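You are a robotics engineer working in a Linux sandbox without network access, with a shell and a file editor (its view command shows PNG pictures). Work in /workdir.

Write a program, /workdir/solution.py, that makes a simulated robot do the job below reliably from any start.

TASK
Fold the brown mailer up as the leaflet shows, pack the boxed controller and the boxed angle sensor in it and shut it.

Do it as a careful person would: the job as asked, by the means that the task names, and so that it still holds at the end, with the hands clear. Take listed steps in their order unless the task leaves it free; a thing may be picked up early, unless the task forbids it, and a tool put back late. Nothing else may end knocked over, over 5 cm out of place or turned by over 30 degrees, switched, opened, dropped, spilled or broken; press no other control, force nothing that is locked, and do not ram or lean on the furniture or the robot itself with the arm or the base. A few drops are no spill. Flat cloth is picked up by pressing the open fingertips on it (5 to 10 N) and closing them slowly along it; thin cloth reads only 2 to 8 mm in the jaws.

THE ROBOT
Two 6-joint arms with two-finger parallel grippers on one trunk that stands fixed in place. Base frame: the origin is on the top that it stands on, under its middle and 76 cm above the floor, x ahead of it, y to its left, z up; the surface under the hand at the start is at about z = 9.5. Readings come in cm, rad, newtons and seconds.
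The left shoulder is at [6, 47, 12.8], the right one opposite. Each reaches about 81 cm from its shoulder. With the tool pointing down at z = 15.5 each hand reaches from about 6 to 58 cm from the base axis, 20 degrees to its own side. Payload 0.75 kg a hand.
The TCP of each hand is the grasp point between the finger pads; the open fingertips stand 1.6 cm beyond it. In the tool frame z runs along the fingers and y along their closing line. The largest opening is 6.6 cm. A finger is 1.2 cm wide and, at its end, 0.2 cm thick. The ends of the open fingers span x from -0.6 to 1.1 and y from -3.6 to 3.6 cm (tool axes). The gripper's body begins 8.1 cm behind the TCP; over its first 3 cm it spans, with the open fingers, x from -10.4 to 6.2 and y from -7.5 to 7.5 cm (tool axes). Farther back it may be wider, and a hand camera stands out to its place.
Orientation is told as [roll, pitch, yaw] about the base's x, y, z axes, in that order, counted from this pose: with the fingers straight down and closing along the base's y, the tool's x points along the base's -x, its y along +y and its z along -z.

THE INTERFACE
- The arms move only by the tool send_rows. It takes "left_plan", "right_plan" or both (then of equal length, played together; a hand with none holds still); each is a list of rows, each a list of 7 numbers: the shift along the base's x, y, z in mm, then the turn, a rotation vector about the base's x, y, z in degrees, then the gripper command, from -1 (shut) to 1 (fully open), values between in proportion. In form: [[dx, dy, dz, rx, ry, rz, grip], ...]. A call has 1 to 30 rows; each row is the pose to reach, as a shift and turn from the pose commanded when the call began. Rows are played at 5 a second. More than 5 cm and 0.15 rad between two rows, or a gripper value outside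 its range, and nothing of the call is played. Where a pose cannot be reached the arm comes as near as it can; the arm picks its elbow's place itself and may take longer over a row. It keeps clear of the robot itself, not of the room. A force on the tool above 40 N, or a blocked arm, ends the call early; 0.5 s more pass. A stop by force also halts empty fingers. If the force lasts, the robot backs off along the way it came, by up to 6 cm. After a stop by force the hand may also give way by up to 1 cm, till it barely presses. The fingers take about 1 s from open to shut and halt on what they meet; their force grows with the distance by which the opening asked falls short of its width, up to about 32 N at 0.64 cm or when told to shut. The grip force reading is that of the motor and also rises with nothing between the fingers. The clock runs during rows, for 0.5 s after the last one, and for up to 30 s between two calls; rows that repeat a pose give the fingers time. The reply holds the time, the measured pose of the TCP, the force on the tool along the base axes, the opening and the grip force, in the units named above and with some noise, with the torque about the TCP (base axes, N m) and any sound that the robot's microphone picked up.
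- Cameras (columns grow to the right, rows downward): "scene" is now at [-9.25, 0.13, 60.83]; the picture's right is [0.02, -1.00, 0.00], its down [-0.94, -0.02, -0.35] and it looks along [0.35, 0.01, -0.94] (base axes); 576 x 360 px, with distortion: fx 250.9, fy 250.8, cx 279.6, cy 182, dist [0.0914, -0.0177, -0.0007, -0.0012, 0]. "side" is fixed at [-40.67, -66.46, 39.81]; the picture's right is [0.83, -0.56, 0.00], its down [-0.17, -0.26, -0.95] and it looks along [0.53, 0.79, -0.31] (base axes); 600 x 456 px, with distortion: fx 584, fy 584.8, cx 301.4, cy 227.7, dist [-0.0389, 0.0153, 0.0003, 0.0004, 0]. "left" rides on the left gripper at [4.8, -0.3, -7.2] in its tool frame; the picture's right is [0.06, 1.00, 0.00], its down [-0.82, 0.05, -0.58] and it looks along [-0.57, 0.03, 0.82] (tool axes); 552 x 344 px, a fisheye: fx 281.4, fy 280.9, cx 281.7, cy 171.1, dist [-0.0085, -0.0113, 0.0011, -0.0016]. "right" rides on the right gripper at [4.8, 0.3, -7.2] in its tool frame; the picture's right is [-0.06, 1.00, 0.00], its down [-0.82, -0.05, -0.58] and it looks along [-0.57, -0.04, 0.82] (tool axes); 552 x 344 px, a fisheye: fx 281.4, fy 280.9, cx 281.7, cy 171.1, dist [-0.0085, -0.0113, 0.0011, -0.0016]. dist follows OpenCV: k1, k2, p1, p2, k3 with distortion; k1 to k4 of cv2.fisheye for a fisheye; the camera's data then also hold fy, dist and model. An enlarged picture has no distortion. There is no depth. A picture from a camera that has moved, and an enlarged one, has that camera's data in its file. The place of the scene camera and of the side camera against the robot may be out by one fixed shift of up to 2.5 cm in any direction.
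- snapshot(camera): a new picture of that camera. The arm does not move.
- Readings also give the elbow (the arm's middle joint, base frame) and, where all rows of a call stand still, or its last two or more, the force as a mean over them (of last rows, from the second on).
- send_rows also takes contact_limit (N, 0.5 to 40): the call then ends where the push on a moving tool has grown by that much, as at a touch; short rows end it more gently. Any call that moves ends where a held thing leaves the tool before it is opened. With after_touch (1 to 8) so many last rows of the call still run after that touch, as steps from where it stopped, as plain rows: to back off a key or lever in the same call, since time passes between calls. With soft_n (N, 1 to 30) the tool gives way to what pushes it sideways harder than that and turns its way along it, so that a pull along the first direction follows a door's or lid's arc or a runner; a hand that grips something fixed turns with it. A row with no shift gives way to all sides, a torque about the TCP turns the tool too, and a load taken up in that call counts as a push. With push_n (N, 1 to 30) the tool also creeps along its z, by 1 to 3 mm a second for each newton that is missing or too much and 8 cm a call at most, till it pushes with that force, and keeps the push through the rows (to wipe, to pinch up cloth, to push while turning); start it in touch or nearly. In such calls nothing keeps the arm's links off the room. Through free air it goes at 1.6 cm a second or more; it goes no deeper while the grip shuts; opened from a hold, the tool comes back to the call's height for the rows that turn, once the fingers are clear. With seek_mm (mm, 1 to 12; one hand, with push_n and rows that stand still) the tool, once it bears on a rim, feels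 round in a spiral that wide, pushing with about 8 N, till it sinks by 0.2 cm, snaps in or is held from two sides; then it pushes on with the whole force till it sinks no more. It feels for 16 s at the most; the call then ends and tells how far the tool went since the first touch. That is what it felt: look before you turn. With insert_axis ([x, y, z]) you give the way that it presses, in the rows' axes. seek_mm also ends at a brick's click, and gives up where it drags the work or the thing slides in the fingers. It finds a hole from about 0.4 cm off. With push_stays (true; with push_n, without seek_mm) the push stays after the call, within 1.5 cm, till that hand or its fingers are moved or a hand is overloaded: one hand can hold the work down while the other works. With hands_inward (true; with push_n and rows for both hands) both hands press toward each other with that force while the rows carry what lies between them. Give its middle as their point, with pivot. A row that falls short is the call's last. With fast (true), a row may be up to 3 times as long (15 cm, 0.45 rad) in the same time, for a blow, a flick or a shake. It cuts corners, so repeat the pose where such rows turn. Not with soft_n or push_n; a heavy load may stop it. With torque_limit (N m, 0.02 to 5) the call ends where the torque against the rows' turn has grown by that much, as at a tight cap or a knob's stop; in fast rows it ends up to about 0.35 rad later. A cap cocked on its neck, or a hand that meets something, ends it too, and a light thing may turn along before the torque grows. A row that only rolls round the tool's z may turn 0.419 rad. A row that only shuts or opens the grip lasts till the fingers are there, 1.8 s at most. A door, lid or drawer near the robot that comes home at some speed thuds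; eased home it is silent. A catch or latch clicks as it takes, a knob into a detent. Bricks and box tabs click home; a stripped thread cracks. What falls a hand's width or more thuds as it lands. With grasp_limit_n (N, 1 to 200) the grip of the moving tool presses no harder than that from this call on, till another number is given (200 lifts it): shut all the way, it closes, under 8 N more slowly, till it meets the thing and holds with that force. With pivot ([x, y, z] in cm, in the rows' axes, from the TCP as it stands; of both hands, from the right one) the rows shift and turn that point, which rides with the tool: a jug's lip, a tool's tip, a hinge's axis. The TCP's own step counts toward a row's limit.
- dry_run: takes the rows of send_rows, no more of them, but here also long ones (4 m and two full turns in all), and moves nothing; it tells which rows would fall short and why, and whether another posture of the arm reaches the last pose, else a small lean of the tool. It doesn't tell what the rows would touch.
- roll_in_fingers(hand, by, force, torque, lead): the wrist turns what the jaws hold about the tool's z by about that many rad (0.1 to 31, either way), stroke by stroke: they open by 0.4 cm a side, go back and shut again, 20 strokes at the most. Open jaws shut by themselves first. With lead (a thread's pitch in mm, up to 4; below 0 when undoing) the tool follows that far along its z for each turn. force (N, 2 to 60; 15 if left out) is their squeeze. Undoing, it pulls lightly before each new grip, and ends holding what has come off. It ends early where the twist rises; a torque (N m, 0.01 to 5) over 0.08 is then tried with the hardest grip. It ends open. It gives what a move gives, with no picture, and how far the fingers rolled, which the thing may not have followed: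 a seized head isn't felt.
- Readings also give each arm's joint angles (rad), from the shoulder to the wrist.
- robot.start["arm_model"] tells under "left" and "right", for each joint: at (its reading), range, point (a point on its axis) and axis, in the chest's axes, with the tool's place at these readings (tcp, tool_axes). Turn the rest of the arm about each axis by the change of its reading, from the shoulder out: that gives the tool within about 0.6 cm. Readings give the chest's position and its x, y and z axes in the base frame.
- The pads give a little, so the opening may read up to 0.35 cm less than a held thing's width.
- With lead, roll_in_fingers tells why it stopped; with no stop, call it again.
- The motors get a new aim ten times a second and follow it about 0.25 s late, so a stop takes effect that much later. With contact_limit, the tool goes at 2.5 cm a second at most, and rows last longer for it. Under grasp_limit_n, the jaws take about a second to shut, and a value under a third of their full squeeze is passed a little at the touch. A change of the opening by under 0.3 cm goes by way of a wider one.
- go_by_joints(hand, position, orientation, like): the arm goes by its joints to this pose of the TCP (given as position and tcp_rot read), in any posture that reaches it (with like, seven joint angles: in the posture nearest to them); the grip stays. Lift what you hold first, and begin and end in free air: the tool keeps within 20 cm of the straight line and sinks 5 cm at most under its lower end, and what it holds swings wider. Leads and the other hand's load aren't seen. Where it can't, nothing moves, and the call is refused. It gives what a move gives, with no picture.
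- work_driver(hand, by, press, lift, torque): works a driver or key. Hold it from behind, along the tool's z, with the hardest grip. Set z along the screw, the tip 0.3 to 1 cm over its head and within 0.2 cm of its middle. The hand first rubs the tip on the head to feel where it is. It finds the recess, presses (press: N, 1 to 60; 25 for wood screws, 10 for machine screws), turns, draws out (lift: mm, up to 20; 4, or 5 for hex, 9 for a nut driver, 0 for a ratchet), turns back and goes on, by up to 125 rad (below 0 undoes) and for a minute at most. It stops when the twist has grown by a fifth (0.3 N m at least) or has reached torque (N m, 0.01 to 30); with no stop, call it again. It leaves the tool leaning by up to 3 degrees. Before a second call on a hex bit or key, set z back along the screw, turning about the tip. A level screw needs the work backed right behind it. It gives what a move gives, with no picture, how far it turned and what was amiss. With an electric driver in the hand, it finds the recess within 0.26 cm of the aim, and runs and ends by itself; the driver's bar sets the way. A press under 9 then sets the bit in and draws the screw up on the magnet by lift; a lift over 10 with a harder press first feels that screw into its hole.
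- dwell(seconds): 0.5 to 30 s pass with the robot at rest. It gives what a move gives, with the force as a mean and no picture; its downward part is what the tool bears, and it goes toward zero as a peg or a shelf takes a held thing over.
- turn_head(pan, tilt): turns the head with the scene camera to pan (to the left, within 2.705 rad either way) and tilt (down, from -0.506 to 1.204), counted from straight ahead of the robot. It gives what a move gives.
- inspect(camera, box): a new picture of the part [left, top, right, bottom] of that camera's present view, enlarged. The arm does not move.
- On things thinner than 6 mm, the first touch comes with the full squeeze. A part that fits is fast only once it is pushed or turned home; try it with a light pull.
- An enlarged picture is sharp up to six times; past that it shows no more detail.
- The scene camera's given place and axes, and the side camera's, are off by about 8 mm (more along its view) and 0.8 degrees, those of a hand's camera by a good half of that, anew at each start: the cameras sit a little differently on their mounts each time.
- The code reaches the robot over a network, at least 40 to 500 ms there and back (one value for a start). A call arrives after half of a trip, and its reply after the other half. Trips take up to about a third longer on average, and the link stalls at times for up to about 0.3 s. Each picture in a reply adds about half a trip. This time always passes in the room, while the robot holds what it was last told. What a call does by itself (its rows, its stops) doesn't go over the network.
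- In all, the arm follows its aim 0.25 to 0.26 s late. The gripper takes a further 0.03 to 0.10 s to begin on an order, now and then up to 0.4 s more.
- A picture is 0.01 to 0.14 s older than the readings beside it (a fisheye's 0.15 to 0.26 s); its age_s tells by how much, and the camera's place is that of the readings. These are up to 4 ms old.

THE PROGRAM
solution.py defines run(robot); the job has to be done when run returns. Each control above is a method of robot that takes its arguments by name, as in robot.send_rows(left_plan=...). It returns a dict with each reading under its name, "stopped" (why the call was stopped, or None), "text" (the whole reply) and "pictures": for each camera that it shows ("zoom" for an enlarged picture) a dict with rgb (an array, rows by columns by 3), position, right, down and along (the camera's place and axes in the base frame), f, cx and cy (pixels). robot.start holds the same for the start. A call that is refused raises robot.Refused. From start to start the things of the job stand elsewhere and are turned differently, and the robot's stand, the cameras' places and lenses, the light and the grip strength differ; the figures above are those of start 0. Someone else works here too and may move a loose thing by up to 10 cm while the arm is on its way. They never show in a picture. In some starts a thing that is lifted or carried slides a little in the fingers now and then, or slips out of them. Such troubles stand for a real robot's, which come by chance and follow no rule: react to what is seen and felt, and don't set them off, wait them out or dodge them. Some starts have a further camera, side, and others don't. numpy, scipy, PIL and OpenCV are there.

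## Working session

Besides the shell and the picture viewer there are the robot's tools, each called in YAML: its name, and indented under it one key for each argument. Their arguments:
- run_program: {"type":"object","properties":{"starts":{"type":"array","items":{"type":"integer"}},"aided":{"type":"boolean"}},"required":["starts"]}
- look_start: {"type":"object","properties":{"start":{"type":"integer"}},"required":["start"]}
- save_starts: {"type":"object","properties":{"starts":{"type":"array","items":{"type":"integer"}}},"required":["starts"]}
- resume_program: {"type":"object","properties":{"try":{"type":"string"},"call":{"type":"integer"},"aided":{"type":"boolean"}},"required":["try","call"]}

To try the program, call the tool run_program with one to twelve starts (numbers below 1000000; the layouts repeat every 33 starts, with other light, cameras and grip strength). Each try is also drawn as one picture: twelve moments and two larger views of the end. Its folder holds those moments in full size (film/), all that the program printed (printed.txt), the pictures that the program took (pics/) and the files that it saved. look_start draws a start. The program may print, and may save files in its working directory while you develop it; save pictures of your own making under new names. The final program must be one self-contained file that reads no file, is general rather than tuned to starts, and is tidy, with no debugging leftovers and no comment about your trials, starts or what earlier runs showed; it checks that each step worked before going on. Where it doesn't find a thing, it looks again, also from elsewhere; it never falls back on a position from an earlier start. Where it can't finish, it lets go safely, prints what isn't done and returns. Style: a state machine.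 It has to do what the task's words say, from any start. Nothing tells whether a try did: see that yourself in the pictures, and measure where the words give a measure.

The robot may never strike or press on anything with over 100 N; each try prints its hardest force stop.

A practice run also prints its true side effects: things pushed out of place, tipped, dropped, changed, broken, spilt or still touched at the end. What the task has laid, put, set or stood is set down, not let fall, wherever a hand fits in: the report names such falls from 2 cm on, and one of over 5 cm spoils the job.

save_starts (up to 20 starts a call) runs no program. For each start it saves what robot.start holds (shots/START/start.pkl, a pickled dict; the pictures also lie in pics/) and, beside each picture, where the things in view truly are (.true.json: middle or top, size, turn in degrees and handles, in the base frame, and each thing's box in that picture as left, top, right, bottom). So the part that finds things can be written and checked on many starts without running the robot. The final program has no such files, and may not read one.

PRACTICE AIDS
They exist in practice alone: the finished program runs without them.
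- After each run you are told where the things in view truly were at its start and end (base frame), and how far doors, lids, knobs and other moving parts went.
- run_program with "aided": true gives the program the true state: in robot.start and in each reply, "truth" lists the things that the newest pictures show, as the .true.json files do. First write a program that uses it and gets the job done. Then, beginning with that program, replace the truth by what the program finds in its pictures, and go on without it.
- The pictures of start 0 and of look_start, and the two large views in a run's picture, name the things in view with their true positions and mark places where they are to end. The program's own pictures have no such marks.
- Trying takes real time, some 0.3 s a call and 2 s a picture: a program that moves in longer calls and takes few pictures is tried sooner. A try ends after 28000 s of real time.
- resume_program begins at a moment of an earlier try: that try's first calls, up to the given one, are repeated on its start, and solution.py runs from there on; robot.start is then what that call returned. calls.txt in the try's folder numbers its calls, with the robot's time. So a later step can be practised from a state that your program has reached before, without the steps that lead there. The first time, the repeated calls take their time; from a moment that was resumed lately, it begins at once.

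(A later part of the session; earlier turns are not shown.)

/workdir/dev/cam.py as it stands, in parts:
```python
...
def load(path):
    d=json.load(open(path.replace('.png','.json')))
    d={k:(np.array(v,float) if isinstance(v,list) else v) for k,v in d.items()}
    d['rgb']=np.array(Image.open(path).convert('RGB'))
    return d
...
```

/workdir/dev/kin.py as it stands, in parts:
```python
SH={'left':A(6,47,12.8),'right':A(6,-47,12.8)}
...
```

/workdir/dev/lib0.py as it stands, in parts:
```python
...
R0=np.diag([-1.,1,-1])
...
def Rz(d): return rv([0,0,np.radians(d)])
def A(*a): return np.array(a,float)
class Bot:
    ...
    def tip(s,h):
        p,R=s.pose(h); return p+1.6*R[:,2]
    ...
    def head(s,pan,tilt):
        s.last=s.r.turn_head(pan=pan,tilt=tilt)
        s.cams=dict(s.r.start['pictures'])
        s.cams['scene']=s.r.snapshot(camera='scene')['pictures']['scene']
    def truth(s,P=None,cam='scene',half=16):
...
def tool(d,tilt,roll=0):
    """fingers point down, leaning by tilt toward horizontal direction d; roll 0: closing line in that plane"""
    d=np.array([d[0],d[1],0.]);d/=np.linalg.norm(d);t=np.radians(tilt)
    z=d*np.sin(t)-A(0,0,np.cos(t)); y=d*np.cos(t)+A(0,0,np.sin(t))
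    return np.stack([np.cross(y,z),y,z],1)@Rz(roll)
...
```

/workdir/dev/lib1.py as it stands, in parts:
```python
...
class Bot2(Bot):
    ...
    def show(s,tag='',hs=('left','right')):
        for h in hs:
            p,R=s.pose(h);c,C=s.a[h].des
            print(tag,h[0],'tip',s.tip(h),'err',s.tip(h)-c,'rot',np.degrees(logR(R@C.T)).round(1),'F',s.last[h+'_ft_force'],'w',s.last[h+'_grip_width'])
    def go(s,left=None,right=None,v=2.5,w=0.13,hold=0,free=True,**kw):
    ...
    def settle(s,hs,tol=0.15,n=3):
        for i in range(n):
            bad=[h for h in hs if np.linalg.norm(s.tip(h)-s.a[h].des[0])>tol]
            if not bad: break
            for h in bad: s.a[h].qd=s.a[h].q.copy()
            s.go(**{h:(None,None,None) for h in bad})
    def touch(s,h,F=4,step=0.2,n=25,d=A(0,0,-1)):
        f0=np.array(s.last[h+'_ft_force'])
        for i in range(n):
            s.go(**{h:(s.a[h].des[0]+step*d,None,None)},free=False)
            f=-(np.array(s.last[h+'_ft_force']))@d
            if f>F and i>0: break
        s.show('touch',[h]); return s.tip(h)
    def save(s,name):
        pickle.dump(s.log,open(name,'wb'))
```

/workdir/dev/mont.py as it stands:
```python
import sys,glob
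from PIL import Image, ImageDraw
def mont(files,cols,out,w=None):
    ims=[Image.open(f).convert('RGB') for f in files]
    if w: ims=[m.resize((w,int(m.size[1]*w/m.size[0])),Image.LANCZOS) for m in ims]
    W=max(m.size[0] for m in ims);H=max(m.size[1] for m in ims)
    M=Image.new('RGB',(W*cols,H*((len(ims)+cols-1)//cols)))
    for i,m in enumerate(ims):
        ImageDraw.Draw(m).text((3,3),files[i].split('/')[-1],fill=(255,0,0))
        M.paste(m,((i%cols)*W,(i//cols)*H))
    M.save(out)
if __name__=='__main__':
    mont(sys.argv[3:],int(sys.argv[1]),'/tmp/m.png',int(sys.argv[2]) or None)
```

run_program:
  starts: [18]
  aided: true

```text
start 18: the program ran to its end; ended at 72 s after 62 calls; force stops 0; side effects: mailer is still touched; picture: runs/010_start18/film.png
truly, at the start (base frame, cm): brown mailer middle [10.4, 21.0, 0.1], turned -68.0 degrees; boxed controller middle [8.6, -22.5, 1.4], turned -96.0 degrees; brown mailer inside top [10.8, 21.2, 0.3], turned -68.0 degrees; boxed angle sensor middle [-0.1, -21.6, 1.4], turned -96.0 degrees; red battery lead middle [34.3, -5.0, 12.0]; red crocodile clip middle [40.9, -7.8, 20.3], turned -85.0 degrees; lead battery middle [44.3, -8.1, 14.9], turned -85.0 degrees; brown mailer right inner wall middle [17.2, 4.3, 0.1], turned to -0.0 degrees (shut 90.0, open 0.0); red motor switch middle [28.8, -21.0, 11.8], turned to 12.0 degrees (shut -12.0, open 12.0); brown mailer right wall top middle [15.9, 7.3, 0.1], turned to -0.0 degrees (shut 90.0, open 0.0); black switch box middle [28.8, -21.0, 10.5], turned -90.0 degrees; brown mailer right back ear middle [21.4, 14.7, 0.1], turned to 0.0 degrees (shut 90.0, open 0.0); brown mailer right lid wing middle [28.7, 18.1, 0.1], turned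 to 0.0 degrees (shut 90.0, open 0.0); grey usb cable middle [49.0, -1.1, 4.1]; brown mailer right outer wall middle [14.6, 10.5, 0.1], turned to -0.0 degrees (shut 90.0, open 0.0); black battery lead middle [40.1, -22.7, 13.5]
truly, at the end (base frame, cm): brown mailer middle [10.3, 21.2, 0.1], turned -69.0 degrees; boxed controller middle [8.6, -22.5, 1.4], turned -96.0 degrees; brown mailer inside top [10.6, 21.4, 0.3], turned -69.0 degrees; boxed angle sensor middle [-0.1, -21.6, 1.4], turned -96.0 degrees; brown mailer right inner wall middle [16.8, 4.4, 0.2], turned to 0.9 degrees (shut 90.0, open 0.0); brown mailer back wall middle [17.7, 24.1, 0.1], turned to 0.0 degrees (shut 90.0, open 0.0); brown mailer right wall top middle [15.6, 7.5, 0.1], turned to 0.9 degrees (shut 90.0, open 0.0); brown mailer left outer wall middle [6.1, 31.8, 0.1], turned to 0.2 degrees (shut 90.0, open 0.0); brown mailer front wall middle [2.9, 18.3, 0.1], turned to 0.2 degrees (shut 90.0, open 0.0); brown mailer left back ear middle [13.9, 33.4, 0.1], turned to 0.0 degrees (shut 90.0, open 0.0); brown mailer right outer wall middle [14.4, 10.7, 0.1], turned to 0.0 degrees (shut 90.0, open 0.0); brown mailer left front ear middle [-0.7, 27.7, 0.1], turned to 0.0 degrees (shut 90.0, open 0.0); brown mailer left wall top middle [4.9, 35.0, 0.2], turned to -0.0 degrees (shut 90.0, open 0.0); brown mailer right front ear middle [6.6, 9.0, 0.1], turned to 0.0 degrees (shut 90.0, open 0.0); brown mailer right back ear middle [21.2, 14.7, 0.1], turned to 0.0 degrees (shut 90.0, open 0.0); brown mailer lid middle [25.1, 27.0, 0.1], turned to -0.0 degrees (shut 90.0, open 0.0)
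truly, parts that move: brown mailer right inner wall turns from 90 (shut) to 0 (open) degrees: -0 at the start, -0.4 to 10.8 on the way, 0.9 at the end; red motor switch turns from -12 (shut) to 12 (open) degrees: 12 at the start, 12 to 12 on the way, 12 at the end; brown mailer right wall top turns from 90 (shut) to 0 (open) degrees: -0 at the start, -0.6 to 9.9 on the way, 0.9 at the end; brown mailer right back ear turns from 90 (shut) to 0 (open) degrees: 0 at the start, 0 to 0 on the way, 0 at the end; brown mailer right lid wing turns from 90 (shut) to 0 (open) degrees: 0 at the start, 0 to 0 on the way, 0 at the end; brown mailer right outer wall turns from 90 (shut) to 0 (open) degrees: -0 at the start, -0 to 0.5 on the way, 0 at the end; brown mailer back wall turns from 90 (shut) to 0 (open) degrees: -0 at the start, -0 to -0 on the way, 0 at the end; brown mailer left outer wall turns from 90 (shut) to 0 (open) degrees: -0 at the start, -0 to 0.2 on the way, 0.2 at the end
.3, 13.6] w 0.0
a r tip [16.53 -2.14  4.22] err [-0.17 -0.88  0.22] rot [ 0.   0.1 -0.8] F [0.6, 0.1, 0.2] w 0.01
closed30 r tip [16.65 -0.7   1.58] err [0.14 0.1  0.18] rot [ 0.2 -0.1 -0.3] F [0.3, 1.5, 1.9] w 0.01
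touch r tip [16.51 -0.69  0.7 ] err [-0.    0.11  0.3 ] rot [ 0.3  0.3 -0.3] F [-0.1, -5.5, 10.7] w 0.01
in r tip [16.9   0.79  0.67] err [ 1.32 -0.73  0.07] rot [-0.3 -0.  -1.2] F [4.6, -21.9, 12.1] w 0.01
  TRUTH {'M': ([10.3, 21.2, 0.1], -69.0, 0)}
up r tip [15.76  1.45  2.59] err [ 0.19 -0.07 -0.11] rot [-0.4 -0.  -0.2] F [0.8, -0.4, -1.6] w 0.01
  TRUTH {'M': ([10.3, 21.2, 0.1], -69.0, 0)}
a r tip [15.84  1.07  5.23] err [ 0.22 -0.32 -0.42] rot [-0.5  0.  -0.3] F [-1.1, -3.2, 1.1] w 5.5
open30 r tip [15.45  2.02  3.29] err [0.01 0.17 0.24] rot [ 0.5 -0.2  0.1] F [1.2, 4.9, -1.0] w 6.53
touch r tip [15.57  1.75  2.27] err [ 0.13 -0.1   0.02] rot [-0.1  0.1 -0.4] F [0.5, -3.9, 8.1] w 6.53
in r tip [15.29  3.39  2.24] err [ 0.79 -0.78  0.07] rot [-1.1  0.3 -1.4] F [3.1, -25.5, 14.5] w 6.6
  TRUTH {'M': ([10.3, 21.2, 0.1], -69.0, 0)}
up r tip [14.39  4.08  3.95] err [-0.12 -0.09 -0.32] rot [-0.4  0.3 -0.3] F [-0.9, 0.0, -2.5] w 6.55
  TRUTH {'M': ([10.3, 21.2, 0.1], -69.0, 0)}
a r tip [15.86  0.83  6.39] err [ 0.03 -0.07  0.06] rot [-0.2 -0.3  0.3] F [1.4, 3.8, -0.1] w 6.55
open45 r tip [15.62  1.44  3.65] err [-0.02  0.08 -0.08] rot [-0.3  0.2 -0.2] F [-1.3, -1.1, -2.1] w 6.55
touch r tip [15.81  1.46  3.31] err [0.18 0.09 0.18] rot [ 0.6  0.4 -0.8] F [1.5, -4.3, 11.7] w 6.48
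in r tip [15.63  3.23  3.28] err [ 0.93 -0.46  0.07] rot [-0.1 -0.2 -1.3] F [2.4, -22.4, 12.5] w 6.6
  TRUTH {'M': ([10.3, 21.3, 0.1], -69.0, 0)}
up r tip [15.42  3.49  5.4 ] err [ 0.72 -0.19  0.09] rot [ 0.3 -0.6 -0.7] F [2.8, -6.5, -0.3] w 6.6
  TRUTH {'M': ([10.3, 21.3, 0.1], -69.0, 0), 'right inner wall': 10.8, 'right wall top': 9.9}
a r tip [15.44  1.72  4.18] err [-0.04 -0.03 -0.39] rot [-0.1 -0.3  0.7] F [-0.8, -4.2, -0.2] w 6.57
open10 r tip [15.33  2.16  1.94] err [ 0.04 -0.06 -0.03] rot [-0.  -0.1  0. ] F [0.4, 1.3, 2.2] w 6.57
touch r tip [15.26  2.25  0.92] err [-0.04  0.03 -0.05] rot [-0.1 -0.   0. ] F [1.9, 0.8, 6.1] w 6.57
in r tip [15.28  3.65  0.88] err [ 0.93 -0.88  0.05] rot [-1.3 -0.5 -1. ] F [0.9, -19.5, 11.5] w 6.6
  TRUTH {'M': ([10.3, 21.2, 0.1], -69.0, 0)}
up r tip [14.44  4.43  2.65] err [ 0.08 -0.11 -0.27] rot [-0.8 -0.3 -0.3] F [0.6, 1.7, -1.8] w 6.58
  TRUTH {'M': ([10.3, 21.2, 0.1], -69.0, 0), 'right inner wall': 0.9, 'right wall top': 0.9}
```

```bash
cd /workdir; python3 dev/mont.py 4 400 $(ls $(ls -d runs/* | tail -1)/pics/*zoom.png | tail -12)
```

```text
(no output)
```

View /tmp/m.png

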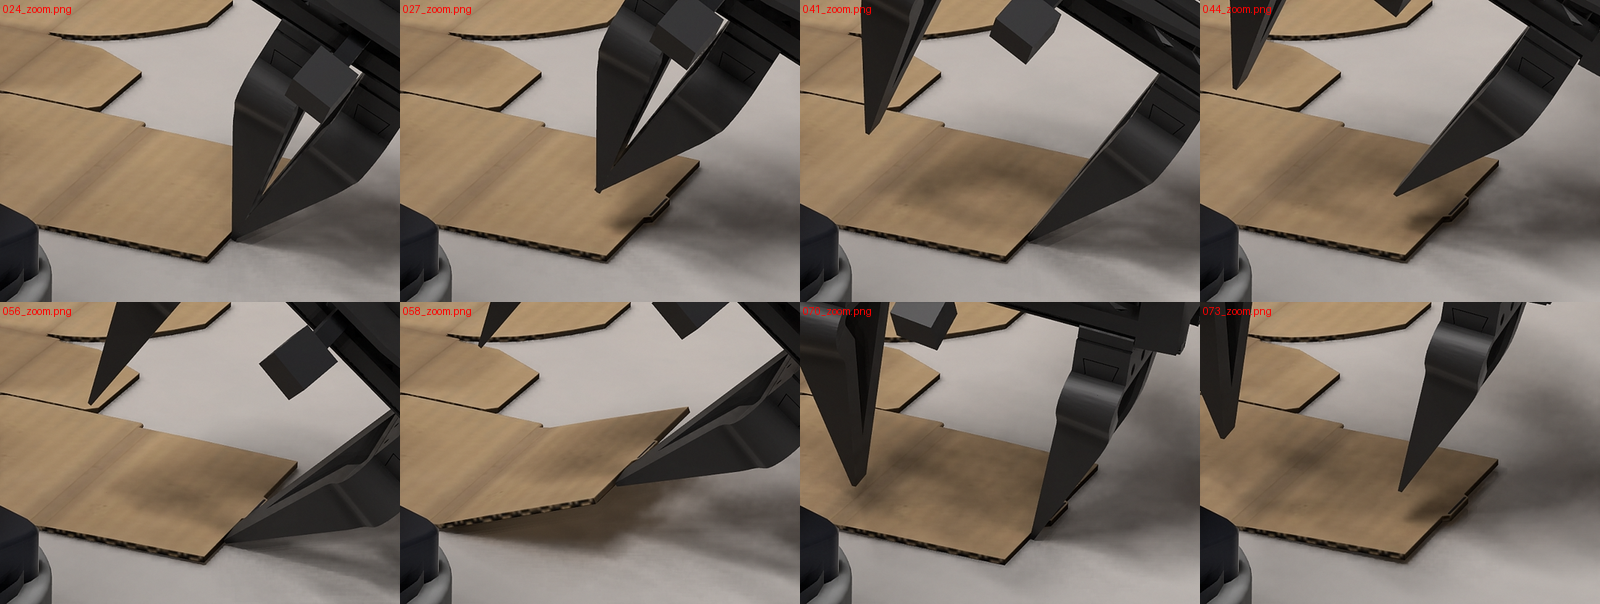

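```bash
cd /workdir; cat > dev/e.py <<'EOF'
def run(robot):
    b=Bot2(robot); b.head(0.3,1.204)
    F=Rz(-68);o=A(10.4,21.0,0)
    M=lambda u,v,z:o+F@A(u,v,z)
    L=lambda p:F.T@(p-o)
    RH=R0
    b.go(left=(M(-2,0,14),R0,-1),right=(A(18,-5,22),R0,1))
    b.go(left=(M(-2,0,3),RH,-1))
    b.go(left=(M(-2,0,1),RH,-1),v=1)
    b.touch('left',8)
    out=open('out.txt','w')
    for name,t,roll,g in [('open10',10,0,1),('closed30',30,0,-1),('open30',30,0,1),('open45',45,0,1)]:
        RR=tool(-F[:,0],t,roll); f=(3.3 if g>0 else 0)*RR[:,1]
        def pr(tag): print(name,tag,'des',L(b.a['right'].des[0]-f),'tip',L(b.tip('right')-f),'F',F.T@b.last['right_ft_force'],file=out)
        b.go(right=(M(23,-2.5,4)+f,RR,g))
        b.go(right=(M(22.0,-2.5,1.4)+f,RR,g),v=1); b.settle(['right'])
        z=(b.touch('right',4,0.15)-f)[2]; pr('touch')
        u=22
        for i in range(9):
            u-=0.15
            b.go(right=(M(u,-2.5,z)+f,RR,g),free=False,hold=1); pr('in')
            if (F.T@b.last['right_ft_force'])[0]>9: break
        b.truth(M(20,-1,0.5),'side',4)
        b.go(right=(M(u-0.1,-2.5,z+1.2)+f,RR,g),v=0.2,free=False); pr('up')
        b.truth(M(20,-1,0.5),'side',4)
        b.go(right=(M(24,-2.5,3)+f,RR,g))
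    out.close()
EOF
cat dev/lib0.py dev/kin.py dev/lib1.py dev/e.py > solution.py
```

```text
(no output)
```

run_program:
  starts: [18]
  aided: true

```text
start 18: the program ran to its end; ended at 99 s after 92 calls; force stops 0; side effects: mailer is still touched; picture: runs/011_start18/film.png
truly, at the start (base frame, cm): brown mailer middle [10.4, 21.0, 0.1], turned -68.0 degrees; boxed controller middle [8.6, -22.5, 1.4], turned -96.0 degrees; brown mailer inside top [10.8, 21.2, 0.3], turned -68.0 degrees; boxed angle sensor middle [-0.1, -21.6, 1.4], turned -96.0 degrees; red battery lead middle [34.3, -5.0, 12.0]; red crocodile clip middle [40.9, -7.8, 20.3], turned -85.0 degrees; lead battery middle [44.3, -8.1, 14.9], turned -85.0 degrees; brown mailer right inner wall middle [17.2, 4.3, 0.1], turned to -0.0 degrees (shut 90.0, open 0.0); red motor switch middle [28.8, -21.0, 11.8], turned to 12.0 degrees (shut -12.0, open 12.0); brown mailer right wall top middle [15.9, 7.3, 0.1], turned to -0.0 degrees (shut 90.0, open 0.0); black switch box middle [28.8, -21.0, 10.5], turned -90.0 degrees; brown mailer right back ear middle [21.4, 14.7, 0.1], turned to 0.0 degrees (shut 90.0, open 0.0); brown mailer right lid wing middle [28.7, 18.1, 0.1], turned to 0.0 degrees (shut 90.0, open 0.0); grey usb cable middle [49.0, -1.1, 4.1]; brown mailer right outer wall middle [14.6, 10.5, 0.1], turned to -0.0 degrees (shut 90.0, open 0.0); black battery lead middle [40.1, -22.7, 13.5]
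truly, at the end (base frame, cm): brown mailer middle [10.4, 21.0, 0.1], turned -68.0 degrees; boxed controller middle [8.6, -22.5, 1.4], turned -96.0 degrees; brown mailer inside top [10.8, 21.1, 0.3], turned -68.0 degrees; boxed angle sensor middle [-0.1, -21.6, 1.4], turned -96.0 degrees; brown mailer back wall middle [17.8, 24.0, 0.1], turned to 0.0 degrees (shut 90.0, open 0.0); brown mailer right inner wall middle [17.2, 4.2, 0.2], turned to 0.9 degrees (shut 90.0, open 0.0); brown mailer left outer wall middle [6.1, 31.5, 0.1], turned to 0.0 degrees (shut 90.0, open 0.0); brown mailer front wall middle [3.0, 18.0, 0.1], turned to 0.0 degrees (shut 90.0, open 0.0); brown mailer right wall top middle [15.9, 7.3, 0.1], turned to 0.8 degrees (shut 90.0, open 0.0); brown mailer left back ear middle [13.9, 33.2, 0.1], turned to 0.0 degrees (shut 90.0, open 0.0); brown mailer left front ear middle [-0.6, 27.4, 0.1], turned to 0.0 degrees (shut 90.0, open 0.0); brown mailer left wall top middle [4.8, 34.7, 0.1], turned to -0.0 degrees (shut 90.0, open 0.0); brown mailer right outer wall middle [14.7, 10.5, 0.1], turned to 0.0 degrees (shut 90.0, open 0.0); brown mailer right front ear middle [6.9, 8.7, 0.1], turned to 0.0 degrees (shut 90.0, open 0.0); brown mailer right back ear middle [21.4, 14.6, 0.1], turned to 0.0 degrees (shut 90.0, open 0.0); brown mailer lid middle [25.1, 26.9, 0.1], turned to -0.0 degrees (shut 90.0, open 0.0)
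truly, parts that move: brown mailer right inner wall turns from 90 (shut) to 0 (open) degrees: -0 at the start, -0 to 2.8 on the way, 0.9 at the end; red motor switch turns from -12 (shut) to 12 (open) degrees: 12 at the start, 12 to 12 on the way, 12 at the end; brown mailer right wall top turns from 90 (shut) to 0 (open) degrees: -0 at the start, -0 to 3 on the way, 0.8 at the end; brown mailer right back ear turns from 90 (shut) to 0 (open) degrees: 0 at the start, 0 to 0 on the way, 0 at the end; brown mailer right lid wing turns from 90 (shut) to 0 (open) degrees: 0 at the start, 0 to 0 on the way, 0 at the end; brown mailer right outer wall turns from 90 (shut) to 0 (open) degrees: -0 at the start, -0 to 5.9 on the way, 0 at the end; brown mailer back wall turns from 90 (shut) to 0 (open) degrees: -0 at the start, -0 to -0 on the way, 0 at the end; brown mailer left outer wall turns from 90 (shut) to 0 (open) degrees: -0 at the start, -0 to -0 on the way, 0 at the end
touch l tip [ 9.72 22.85  0.3 ] err [ 0.07 -0.01  0.1 ] rot [-0.4 -0.   0.5] F [-1.2, 1.1, 13.4] w 0.0
touch r tip [14.94  2.61  0.93] err [-0.16 -0.07  0.01] rot [-0.1  0.1  0.3] F [1.2, 0.9, 5.8] w 6.59
  TRUTH {'M': ([10.4, 21.0, 0.1], -68.0, 0)}
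  TRUTH {'M': ([10.4, 21.0, 0.1], -68.0, 0), 'right inner wall': 1.1, 'right wall top': 1.1, 'right outer wall': 0.7}
touch r tip [16.1  -0.63  0.68] err [-0.23 -0.29 -0.12] rot [-0.4  0.   0.2] F [-1.6, -5.4, 5.6] w 0.0
  TRUTH {'M': ([10.4, 21.0, 0.1], -68.0, 0), 'right inner wall': 1.1, 'right wall top': 1.1, 'right outer wall': 0.8}
  TRUTH {'M': ([10.4, 21.0, 0.1], -68.0, 0), 'right inner wall': 2.8, 'right wall top': 3.0, 'right outer wall': 2.8}
touch r tip [15.21  2.19  2.28] err [-0.04 -0.13 -0.02] rot [-0.3  0.6 -0.3] F [0.0, -4.0, 13.9] w 6.58
  TRUTH {'M': ([10.4, 21.0, 0.1], -68.0, 0), 'right inner wall': 0.8, 'right wall top': 0.7}
  TRUTH {'M': ([10.4, 21.0, 0.1], -68.0, 0), 'right inner wall': 2.8, 'right wall top': 2.9, 'right outer wall': 1.6}
touch r tip [15.45  1.92  3.32] err [-0.    0.09  0.18] rot [ 0.5  0.2 -0.2] F [1.3, -1.0, 6.4] w 6.53
  TRUTH {'M': ([10.4, 21.0, 0.1], -68.0, 0), 'right inner wall': 0.8, 'right wall top': 1.0, 'right outer wall': 2.6}
  TRUTH {'M': ([10.4, 21.0, 0.1], -68.0, 0), 'right inner wall': 2.5, 'right wall top': 2.9, 'right outer wall': 5.9}
```

```bash
cd /workdir; r=$(ls -d runs/* | tail -1); cat $r/out.txt; python3 dev/mont.py 4 400 $(ls $r/pics/*zoom.png | tail -12)
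```

```text
open10 touch des [22.   -2.5   0.35] tip [22.   -2.68  0.36] F [-0.38  1.45  5.8 ]
open10 in des [21.85 -2.5   0.36] tip [21.74 -2.55  0.44] F [ 3.32 -1.66  0.1 ]
open10 in des [21.7  -2.5   0.36] tip [21.63 -2.59  0.44] F [ 4.09 -2.95 -0.2 ]
open10 in des [21.55 -2.5   0.36] tip [21.5  -2.51  0.46] F [ 2.67 -1.94  0.2 ]
open10 in des [21.4  -2.5   0.36] tip [21.45 -2.41  0.39] F [ 6.4  -2.58 -0.2 ]
open10 in des [21.25 -2.5   0.36] tip [21.45 -2.35  0.39] F [ 9.22 -3.08  2.1 ]
open10 up des [21.15 -2.5   1.56] tip [21.05 -2.37  1.76] F [ 0.94 -0.6  -2.4 ]
closed30 touch des [22.  -2.5  0.8] tip [22.19 -2.82  0.68] F [ 4.41 -3.51  5.6 ]
closed30 in des [21.85 -2.5   0.68] tip [21.8  -2.53  0.68] F [ 3.35 -2.65  2.2 ]
closed30 in des [21.7  -2.5   0.68] tip [21.73 -2.45  0.69] F [ 3.8  -3.15  2.9 ]
closed30 in des [21.55 -2.5   0.68] tip [21.51 -2.35  0.71] F [ 4.08 -2.73  1.7 ]
closed30 in des [21.4  -2.5   0.68] tip [21.38 -2.37  0.7 ] F [ 2.91 -2.68  0.1 ]
closed30 in des [21.25 -2.5   0.68] tip [21.34 -2.38  0.72] F [ 7.19 -4.63  3.8 ]
closed30 in des [21.1  -2.5   0.68] tip [21.33 -2.38  0.71] F [10.07 -5.25  5.5 ]
closed30 up des [21.   -2.5   1.88] tip [21.26 -2.4   1.57] F [ 4.77 -1.28 -1.9 ]
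open30 touch des [22.   -2.5   0.65] tip [22.1  -2.59  0.63] F [ 3.71 -1.5  13.9 ]
open30 in des [21.85 -2.5   0.63] tip [21.9  -2.49  0.65] F [ 4.5  -3.54  2.3 ]
open30 in des [21.7  -2.5   0.63] tip [21.75 -2.47  0.66] F [ 4.08 -2.73  1.4 ]
open30 in des [21.55 -2.5   0.63] tip [21.72 -2.45  0.65] F [ 6.39 -3.66  4.6 ]
open30 in des [21.4  -2.5   0.63] tip [21.54 -2.41  0.65] F [ 5.51 -2.12  3.6 ]
open30 in des [21.25 -2.5   0.63] tip [21.4  -2.4   0.66] F [ 5.43 -2.3   3.5 ]
open30 in des [21.1  -2.5   0.63] tip [21.33 -2.4   0.64] F [ 6.75 -2.51  4.2 ]
open30 in des [20.95 -2.5   0.63] tip [21.31 -2.37  0.63] F [10.81 -4.48  6.4 ]
open30 up des [20.85 -2.5   1.83] tip [21.25 -2.37  1.45] F [ 6.66 -2.47 -1.8 ]
open45 touch des [22.  -2.5  0.8] tip [21.91 -2.47  0.98] F [1.41 0.83 6.4 ]
open45 in des [21.85 -2.5   0.98] tip [21.85 -2.48  1.02] F [1.02 0.13 0.1 ]
open45 in des [21.7  -2.5   0.98] tip [21.73 -2.6   0.98] F [ 4.61 -3.27  2.3 ]
open45 in des [21.55 -2.5   0.98] tip [21.6  -2.59  0.99] F [ 3.89 -2.65  3.1 ]
open45 in des [21.4  -2.5   0.98] tip [21.34 -2.54  0.98] F [ 3.98 -2.69  1.6 ]
open45 in des [21.25 -2.5   0.98] tip [21.23 -2.54  0.98] F [ 3.17 -2.04  1.9 ]
open45 in des [21.1  -2.5   0.98] tip [21.06 -2.5   0.99] F [ 4.43 -3.73  2.2 ]
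open45 in des [20.95 -2.5   0.98] tip [20.93 -2.5   1.  ] F [ 4.84 -2.17  3.5 ]
open45 in des [20.8  -2.5   0.98] tip [20.8  -2.51  0.99] F [ 5.02 -2.25  2.9 ]
open45 in des [20.65 -2.5   0.98] tip [20.68 -2.52  1.  ] F [ 4.26 -2.8   2.6 ]
open45 up des [20.55 -2.5   2.18] tip [20.49 -2.56  2.02] F [ 0.3  0.2 -2.4]
```

View /tmp/m.png

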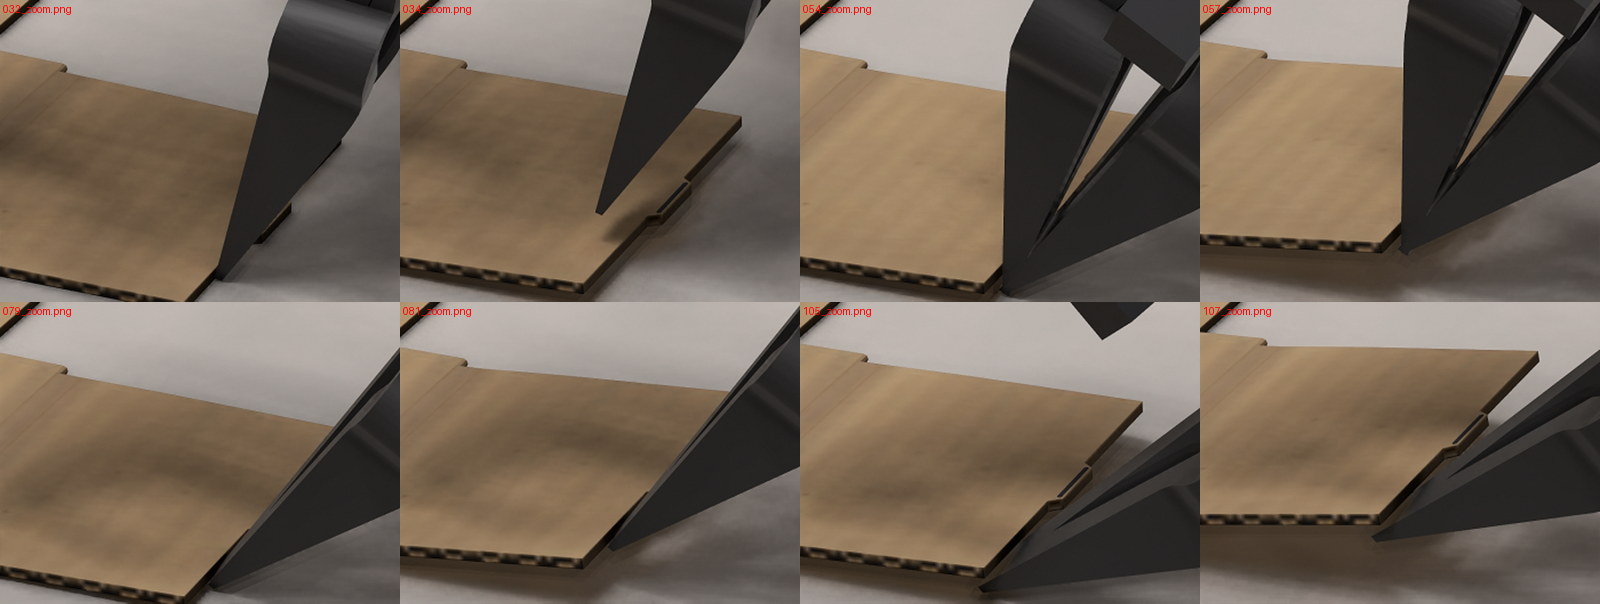

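```bash
cd /workdir; cat > dev/e.py <<'EOF'
def run(robot):
    b=Bot2(robot); b.head(0.3,1.204)
    F=Rz(-68);o=A(10.4,21.0,0)
    M=lambda u,v,z:o+F@A(u,v,z)
    RR=tool(-F[:,0],45,0); f=3.3*RR[:,1]
    b.go(right=(M(19.5,-2.5,4.5)+f,RR,1),v=0.6)
    b.go(right=[(M(19.5,-2.5,4.5)+f*(1-k/6),RR,1-k/3) for k in range(1,7)])
    def P(r,a,du=0,dz=0): a=np.radians(a); return (M(8.15+r*np.cos(a)+du,-1,0.7+r*np.sin(a)+dz),RR,-1)
    def look(tag):
        print(tag,F.T@b.last['right_ft_force'],end=''); b.truth(M(11,0,3),'scene',12)
    b.go(right=[P(12,a,0,-1) for a in (30,45)],v=1); look('45')
    b.truth(M(12,0,5),'side',12)
    b.go(right=[P(13,20),P(15,8)],v=1); look('rel')
    b.go(right=[P(12,a,0,-1) for a in (10,30,45,60,75)]+[P(5,85),P(5,90)],v=1.5); look('90')
    b.truth(M(12,0,5),'side',12)
    b.go(right=[P(12,50),P(15,20)],v=1.5); look('rel')
    b.last=robot.dwell(seconds=10); look('rel+10')
    b.truth(M(12,0,5),'side',12)
EOF
cat dev/lib0.py dev/kin.py dev/lib1.py dev/e.py > solution.py; tail -3 runs/011_start18/calls.txt
```

```text
90 97.5 s send_rows
91 97.7 s inspect
92 99.0 s send_rows
```

resume_program:
  try: "011_start18"
  call: 91
  aided: true

```text
start 18: the program crashed; ended at 104 s after 6 calls; force stops 0; side effects: mailer is still touched; picture: runs/012_start18/film.png
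truly, at the start (base frame, cm): brown mailer middle [10.4, 21.0, 0.1], turned -68.0 degrees; boxed controller middle [8.6, -22.5, 1.4], turned -96.0 degrees; brown mailer inside top [10.8, 21.2, 0.3], turned -68.0 degrees; boxed angle sensor middle [-0.1, -21.6, 1.4], turned -96.0 degrees; red battery lead middle [34.3, -5.0, 12.0]; red crocodile clip middle [40.9, -7.8, 20.3], turned -85.0 degrees; lead battery middle [44.3, -8.1, 14.9], turned -85.0 degrees; brown mailer right inner wall middle [17.2, 4.3, 0.1], turned to -0.0 degrees (shut 90.0, open 0.0); red motor switch middle [28.8, -21.0, 11.8], turned to 12.0 degrees (shut -12.0, open 12.0); brown mailer right wall top middle [15.9, 7.3, 0.1], turned to -0.0 degrees (shut 90.0, open 0.0); black switch box middle [28.8, -21.0, 10.5], turned -90.0 degrees; brown mailer right back ear middle [21.4, 14.7, 0.1], turned to 0.0 degrees (shut 90.0, open 0.0); brown mailer right lid wing middle [28.7, 18.1, 0.1], turned to 0.0 degrees (shut 90.0, open 0.0); grey usb cable middle [49.0, -1.1, 4.1]; brown mailer right outer wall middle [14.6, 10.5, 0.1], turned to -0.0 degrees (shut 90.0, open 0.0); black battery lead middle [40.1, -22.7, 13.5]
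truly, at the end (base frame, cm): brown mailer middle [10.3, 21.2, 0.1], turned -68.0 degrees; boxed controller middle [8.6, -22.5, 1.4], turned -96.0 degrees; brown mailer inside top [10.7, 21.4, 0.3], turned -68.0 degrees; boxed angle sensor middle [-0.1, -21.6, 1.4], turned -96.0 degrees; brown mailer back wall middle [17.8, 24.2, 0.1], turned to 0.0 degrees (shut 90.0, open 0.0); brown mailer right inner wall middle [17.2, 4.5, 0.6], turned to 10.3 degrees (shut 90.0, open 0.0); brown mailer left outer wall middle [6.1, 31.7, 0.1], turned to 0.2 degrees (shut 90.0, open 0.0); brown mailer right wall top middle [15.9, 7.5, 0.1], turned to -1.5 degrees (shut 90.0, open 0.0); brown mailer front wall middle [3.0, 18.2, 0.1], turned to 0.2 degrees (shut 90.0, open 0.0); brown mailer left back ear middle [13.8, 33.5, 0.1], turned to 0.1 degrees (shut 90.0, open 0.0); brown mailer right outer wall middle [14.6, 10.7, 0.1], turned to 0.1 degrees (shut 90.0, open 0.0); brown mailer left front ear middle [-0.7, 27.5, 0.1], turned to 0.1 degrees (shut 90.0, open 0.0); brown mailer left wall top middle [4.8, 34.9, 0.1], turned to -0.0 degrees (shut 90.0, open 0.0); brown mailer right front ear middle [6.9, 8.9, 0.1], turned to 0.0 degrees (shut 90.0, open 0.0); brown mailer right back ear middle [21.4, 14.9, 0.1], turned to 0.1 degrees (shut 90.0, open 0.0); brown mailer lid middle [25.0, 27.2, 0.1], turned to -0.0 degrees (shut 90.0, open 0.0)
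truly, parts that move: brown mailer right inner wall turns from 90 (shut) to 0 (open) degrees: -0 at the start, -0 to 10.3 on the way, 10.3 at the end; red motor switch turns from -12 (shut) to 12 (open) degrees: 12 at the start, 12 to 12 on the way, 12 at the end; brown mailer right wall top turns from 90 (shut) to 0 (open) degrees: -0 at the start, -1.6 to 4.5 on the way, -1.5 at the end; brown mailer right back ear turns from 90 (shut) to 0 (open) degrees: 0 at the start, 0 to 0.1 on the way, 0.1 at the end; brown mailer right lid wing turns from 90 (shut) to 0 (open) degrees: 0 at the start, 0 to 0 on the way, 0 at the end; brown mailer right outer wall turns from 90 (shut) to 0 (open) degrees: -0 at the start, -0 to 3.1 on the way, 0.1 at the end; brown mailer back wall turns from 90 (shut) to 0 (open) degrees: -0 at the start, -0 to -0 on the way, 0 at the end; brown mailer left outer wall turns from 90 (shut) to 0 (open) degrees: -0 at the start, -0 to 0.2 on the way, 0.2 at the end
45 [ 0.81 -0.65 -1.7 ]  TRUTH {'M': ([10.3, 21.2, 0.1], -68.0, 0), 'right inner wall': 10.3, 'right wall top': -1.5}
Traceback (most recent call last):
  File "solution.py", line 213, in run
    b.truth(M(12,0,5),'side',12)
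    ~~~~~~~^^^^^^^^^^^^^^^^^^^^^
  File "solution.py", line 71, in truth
    c=s.cams[cam]
      ~~~~~~^^^^^
KeyError: 'side'
```

```bash
cd /workdir; r=$(ls -d runs/* | tail -1); python3 dev/mont.py 4 400 $(ls $r/pics/*zoom.png | tail -8)
```

```text
(no output)
```

View /tmp/m.png

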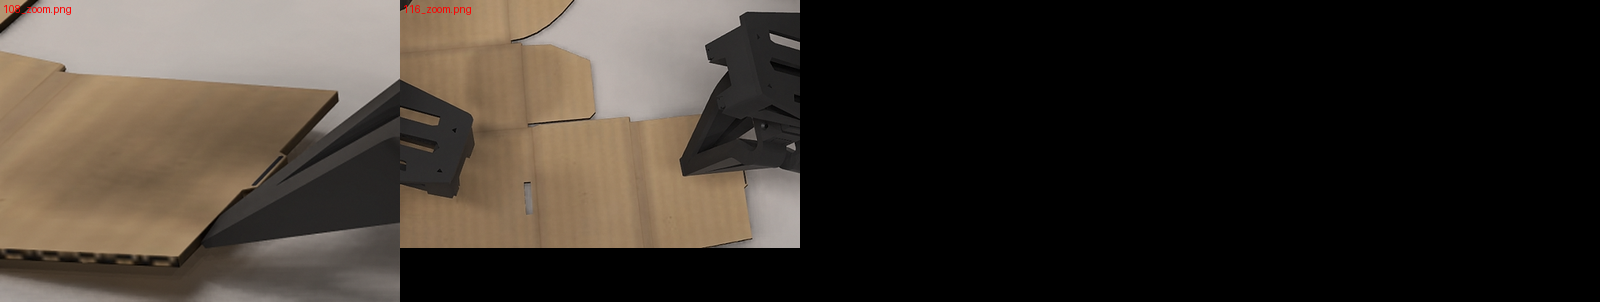

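```bash
cd /workdir; cat >> dev/lib1.py <<'EOF'
import glob,copy
class Bot3(Bot2):
    def __init__(s,robot,src=None):
        super().__init__(robot); s.states={}; s.cams={}
        t=robot.start['time_s']
        if t>0 and src:
            S=pickle.load(open(glob.glob('/workdir/runs/%s_*/state.pkl'%src)[0],'rb'))
            k=max(k for k in S if k<=t+0.01)
            for h in SH: s.a[h].__dict__.update(S[k][h])
    def go(s,*a,**k):
        r=super().go(*a,**k)
        s.states[s.last['time_s']]={h:copy.deepcopy(s.a[h].__dict__) for h in SH}
        return r
    def eyes(s):
        for c in ('scene','side'): s.cams[c]=s.r.snapshot(camera=c)['pictures'][c]
    def done(s):
        pickle.dump(s.states,open('state.pkl','wb')); s.save('log.pkl')
EOF
cat > dev/e.py <<'EOF'
def run(robot):
    b=Bot3(robot); b.eyes()
    try: exp(b,robot)
    finally: b.done()
def exp(b,robot):
    F=Rz(-68);o=A(10.4,21.0,0)
    M=lambda u,v,z:o+F@A(u,v,z)
    RR=tool(-F[:,0],45,0); f=3.3*RR[:,1]
    b.go(right=(M(19.0,-2.5,2.3)+f,RR,1),v=0.4); b.show('',['right'])
    b.go(right=(M(18.5,-2.5,2.8)+f,RR,1),v=0.4); b.show('',['right'])
    b.truth(M(14,0,5),'side',12)
    b.go(right=(M(19.5,-2.5,2.0)+f,RR,1),v=0.4)
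    b.go(right=(M(23,-2.5,2.0)+f,RR,1),v=1)
    def look(tag):
        print(tag,F.T@b.last['right_ft_force'],end=''); b.truth(M(11,0,3),'scene',12)
    look('r')
    b.go(right=(M(23,-2.5,3)+f,RR,-1),hold=4)
    b.go(right=[(M(23,-2.5,1.0),RR,-1),(M(20.3,-2.5,1.0),RR,-1)],v=0.5)
    def P(r,a,du=0,dz=0): a=np.radians(a); return (M(8.15+r*np.cos(a)+du,-2,0.7+r*np.sin(a)+dz),RR,-1)
    b.go(right=[P(11,a) for a in (8,18,28,38)],v=1); look('45')
    b.truth(M(12,0,5),'side',12)
    b.go(right=[P(11,20),P(12,3)],v=1); look('rel')
    b.go(right=[P(11,a) for a in (10,20,30,45,60,75)]+[P(5,85),P(5,90)],v=1.5); look('90')
    b.truth(M(12,0,5),'side',12)
    b.go(right=[P(11,50),P(12,5)],v=1.5); look('rel')
    b.last=robot.dwell(seconds=10); look('rel+10')
    b.truth(M(12,0,5),'side',12)
EOF
cat dev/lib0.py dev/kin.py dev/lib1.py dev/e.py > solution.py
```

```text
(no output)
```

resume_program:
  try: "011_start18"
  call: 91
  aided: true

```text
start 18: the program ran to its end; ended at 135 s after 23 calls; force stops 1, the hardest at 40 N; side effects: mailer is still touched; picture: runs/013_start18/film.png
truly, at the start (base frame, cm): brown mailer middle [10.4, 21.0, 0.1], turned -68.0 degrees; boxed controller middle [8.6, -22.5, 1.4], turned -96.0 degrees; brown mailer inside top [10.8, 21.2, 0.3], turned -68.0 degrees; boxed angle sensor middle [-0.1, -21.6, 1.4], turned -96.0 degrees; red battery lead middle [34.3, -5.0, 12.0]; red crocodile clip middle [40.9, -7.8, 20.3], turned -85.0 degrees; lead battery middle [44.3, -8.1, 14.9], turned -85.0 degrees; brown mailer right inner wall middle [17.2, 4.3, 0.1], turned to -0.0 degrees (shut 90.0, open 0.0); red motor switch middle [28.8, -21.0, 11.8], turned to 12.0 degrees (shut -12.0, open 12.0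); brown mailer right wall top middle [15.9, 7.3, 0.1], turned to -0.0 degrees (shut 90.0, open 0.0); black switch box middle [28.8, -21.0, 10.5], turned -90.0 degrees; brown mailer right back ear middle [21.4, 14.7, 0.1], turned to 0.0 degrees (shut 90.0, open 0.0); brown mailer right lid wing middle [28.7, 18.1, 0.1], turned to 0.0 degrees (shut 90.0, open 0.0); grey usb cable middle [49.0, -1.1, 4.1]; brown mailer right outer wall middle [14.6, 10.5, 0.1], turned to -0.0 degrees (shut 90.0, open 0.0); black battery lead middle [40.1, -22.7, 13.5]
truly, at the end (base frame, cm): brown mailer middle [10.1, 22.9, 0.1], turned -66.0 degrees; boxed controller middle [8.6, -22.5, 1.4], turned -96.0 degrees; brown mailer inside top [10.5, 23.0, 0.3], turned -66.0 degrees; boxed angle sensor middle [-0.1, -21.6, 1.4], turned -96.0 degrees; brown mailer right inner wall middle [17.5, 6.4, 0.3], turned to 3.6 degrees (shut 90.0, open 0.0); brown mailer back wall middle [17.5, 26.1, 0.1], turned to 0.0 degrees (shut 90.0, open 0.0); brown mailer front wall middle [2.9, 19.6, 0.1], turned to 0.4 degrees (shut 90.0, open 0.0); brown mailer right wall top middle [16.1, 9.4, 0.1], turned to -1.2 degrees (shut 90.0, open 0.0); brown mailer left outer wall middle [5.5, 33.2, 0.1], turned to 0.2 degrees (shut 90.0, open 0.0); brown mailer left back ear middle [13.2, 35.2, 0.1], turned to 0.5 degrees (shut 90.0, open 0.0); brown mailer right outer wall middle [14.8, 12.5, 0.1], turned to 0.1 degrees (shut 90.0, open 0.0); brown mailer left front ear middle [-1.1, 28.8, 0.2], turned to 0.5 degrees (shut 90.0, open 0.0); brown mailer left wall top middle [4.1, 36.3, 0.2], turned to -0.1 degrees (shut 90.0, open 0.0); brown mailer right back ear middle [21.4, 16.9, 0.1], turned to 0.5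 degrees (shut 90.0, open 0.0); brown mailer right front ear middle [7.1, 10.5, 0.2], turned to 0.6 degrees (shut 90.0, open 0.0); brown mailer lid middle [24.6, 29.3, 0.1], turned to -0.0 degrees (shut 90.0, open 0.0)
truly, parts that move: brown mailer right inner wall turns from 90 (shut) to 0 (open) degrees: -0 at the start, -0 to 14.6 on the way, 3.6 at the end; red motor switch turns from -12 (shut) to 12 (open) degrees: 12 at the start, 12 to 12 on the way, 12 at the end; brown mailer right wall top turns from 90 (shut) to 0 (open) degrees: -0 at the start, -2.2 to 7 on the way, -1.2 at the end; brown mailer right back ear turns from 90 (shut) to 0 (open) degrees: 0 at the start, 0 to 0.6 on the way, 0.5 at the end; brown mailer right lid wing turns from 90 (shut) to 0 (open) degrees: 0 at the start, 0 to 0 on the way, 0 at the end; brown mailer right outer wall turns from 90 (shut) to 0 (open) degrees: -0 at the start, -0.1 to 0.2 on the way, 0.1 at the end; brown mailer back wall turns from 90 (shut) to 0 (open) degrees: 0 at the start, 0 to 0.2 on the way, 0 at the end; brown mailer left outer wall turns from 90 (shut) to 0 (open) degrees: 0 at the start, 0 to 0.4 on the way, 0.2 at the end
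 r tip [15.49  4.15  5.44] err [ 1.16 -0.46  0.8 ] rot [ 0.2 -0.8 -0.8] F [4.7, -34.7, 10.4] w 6.6
STOP stopped in row 2 (right hand): the force on the tool passed its limit at 40 N (the reading
 r tip [15.41  4.63  5.74] err [0. 0. 0.] rot [0. 0. 0.] F [0.2, 1.8, 0.4] w 6.59
  TRUTH {'M': ([10.1, 22.5, 0.1], -67.0, 0), 'right inner wall': 5.1}
r [-3.05  2.85 -1.9 ]  TRUTH {'M': ([10.1, 22.5, 0.1], -67.0, 0), 'right inner wall': 3.4, 'right wall top': -1.5}
45 [ 0.63 -0.58 -1.9 ]  TRUTH {'M': ([10.1, 22.9, 0.1], -66.0, 0), 'right inner wall': 3.6, 'right wall top': -1.2}
  TRUTH {'M': ([10.1, 22.9, 0.1], -66.0, 0), 'right inner wall': 3.6, 'right wall top': -1.2}
rel [-2.09  2.03  3.4 ]  TRUTH {'M': ([10.1, 22.9, 0.1], -66.0, 0), 'right inner wall': 3.6, 'right wall top': -1.2}
90 [ 4.41 -2.97  0.7 ]  TRUTH {'M': ([10.1, 22.9, 0.1], -66.0, 0), 'right wall top': -1.2, 'right inner wall': 3.6}
  TRUTH {'M': ([10.1, 22.9, 0.1], -66.0, 0), 'right wall top': -1.2, 'right inner wall': 3.6}
rel [-0.13  0.48  1.2 ]  TRUTH {'M': ([10.1, 22.9, 0.1], -66.0, 0), 'right inner wall': 3.6, 'right wall top': -1.2}
rel+10 [ 0.37 -0.15  0.4 ]  TRUTH {'M': ([10.1, 22.9, 0.1], -66.0, 0), 'right inner wall': 3.6, 'right wall top': -1.2}
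  TRUTH {'M': ([10.1, 22.9, 0.1], -66.0, 0), 'right inner wall': 3.6, 'right wall top': -1.2}
```

```bash
cd /workdir; r=$(ls -d runs/* | tail -1); python3 dev/mont.py 5 360 $(ls $r/pics/*zoom.png | tail -10)
```

```text
(no output)
```

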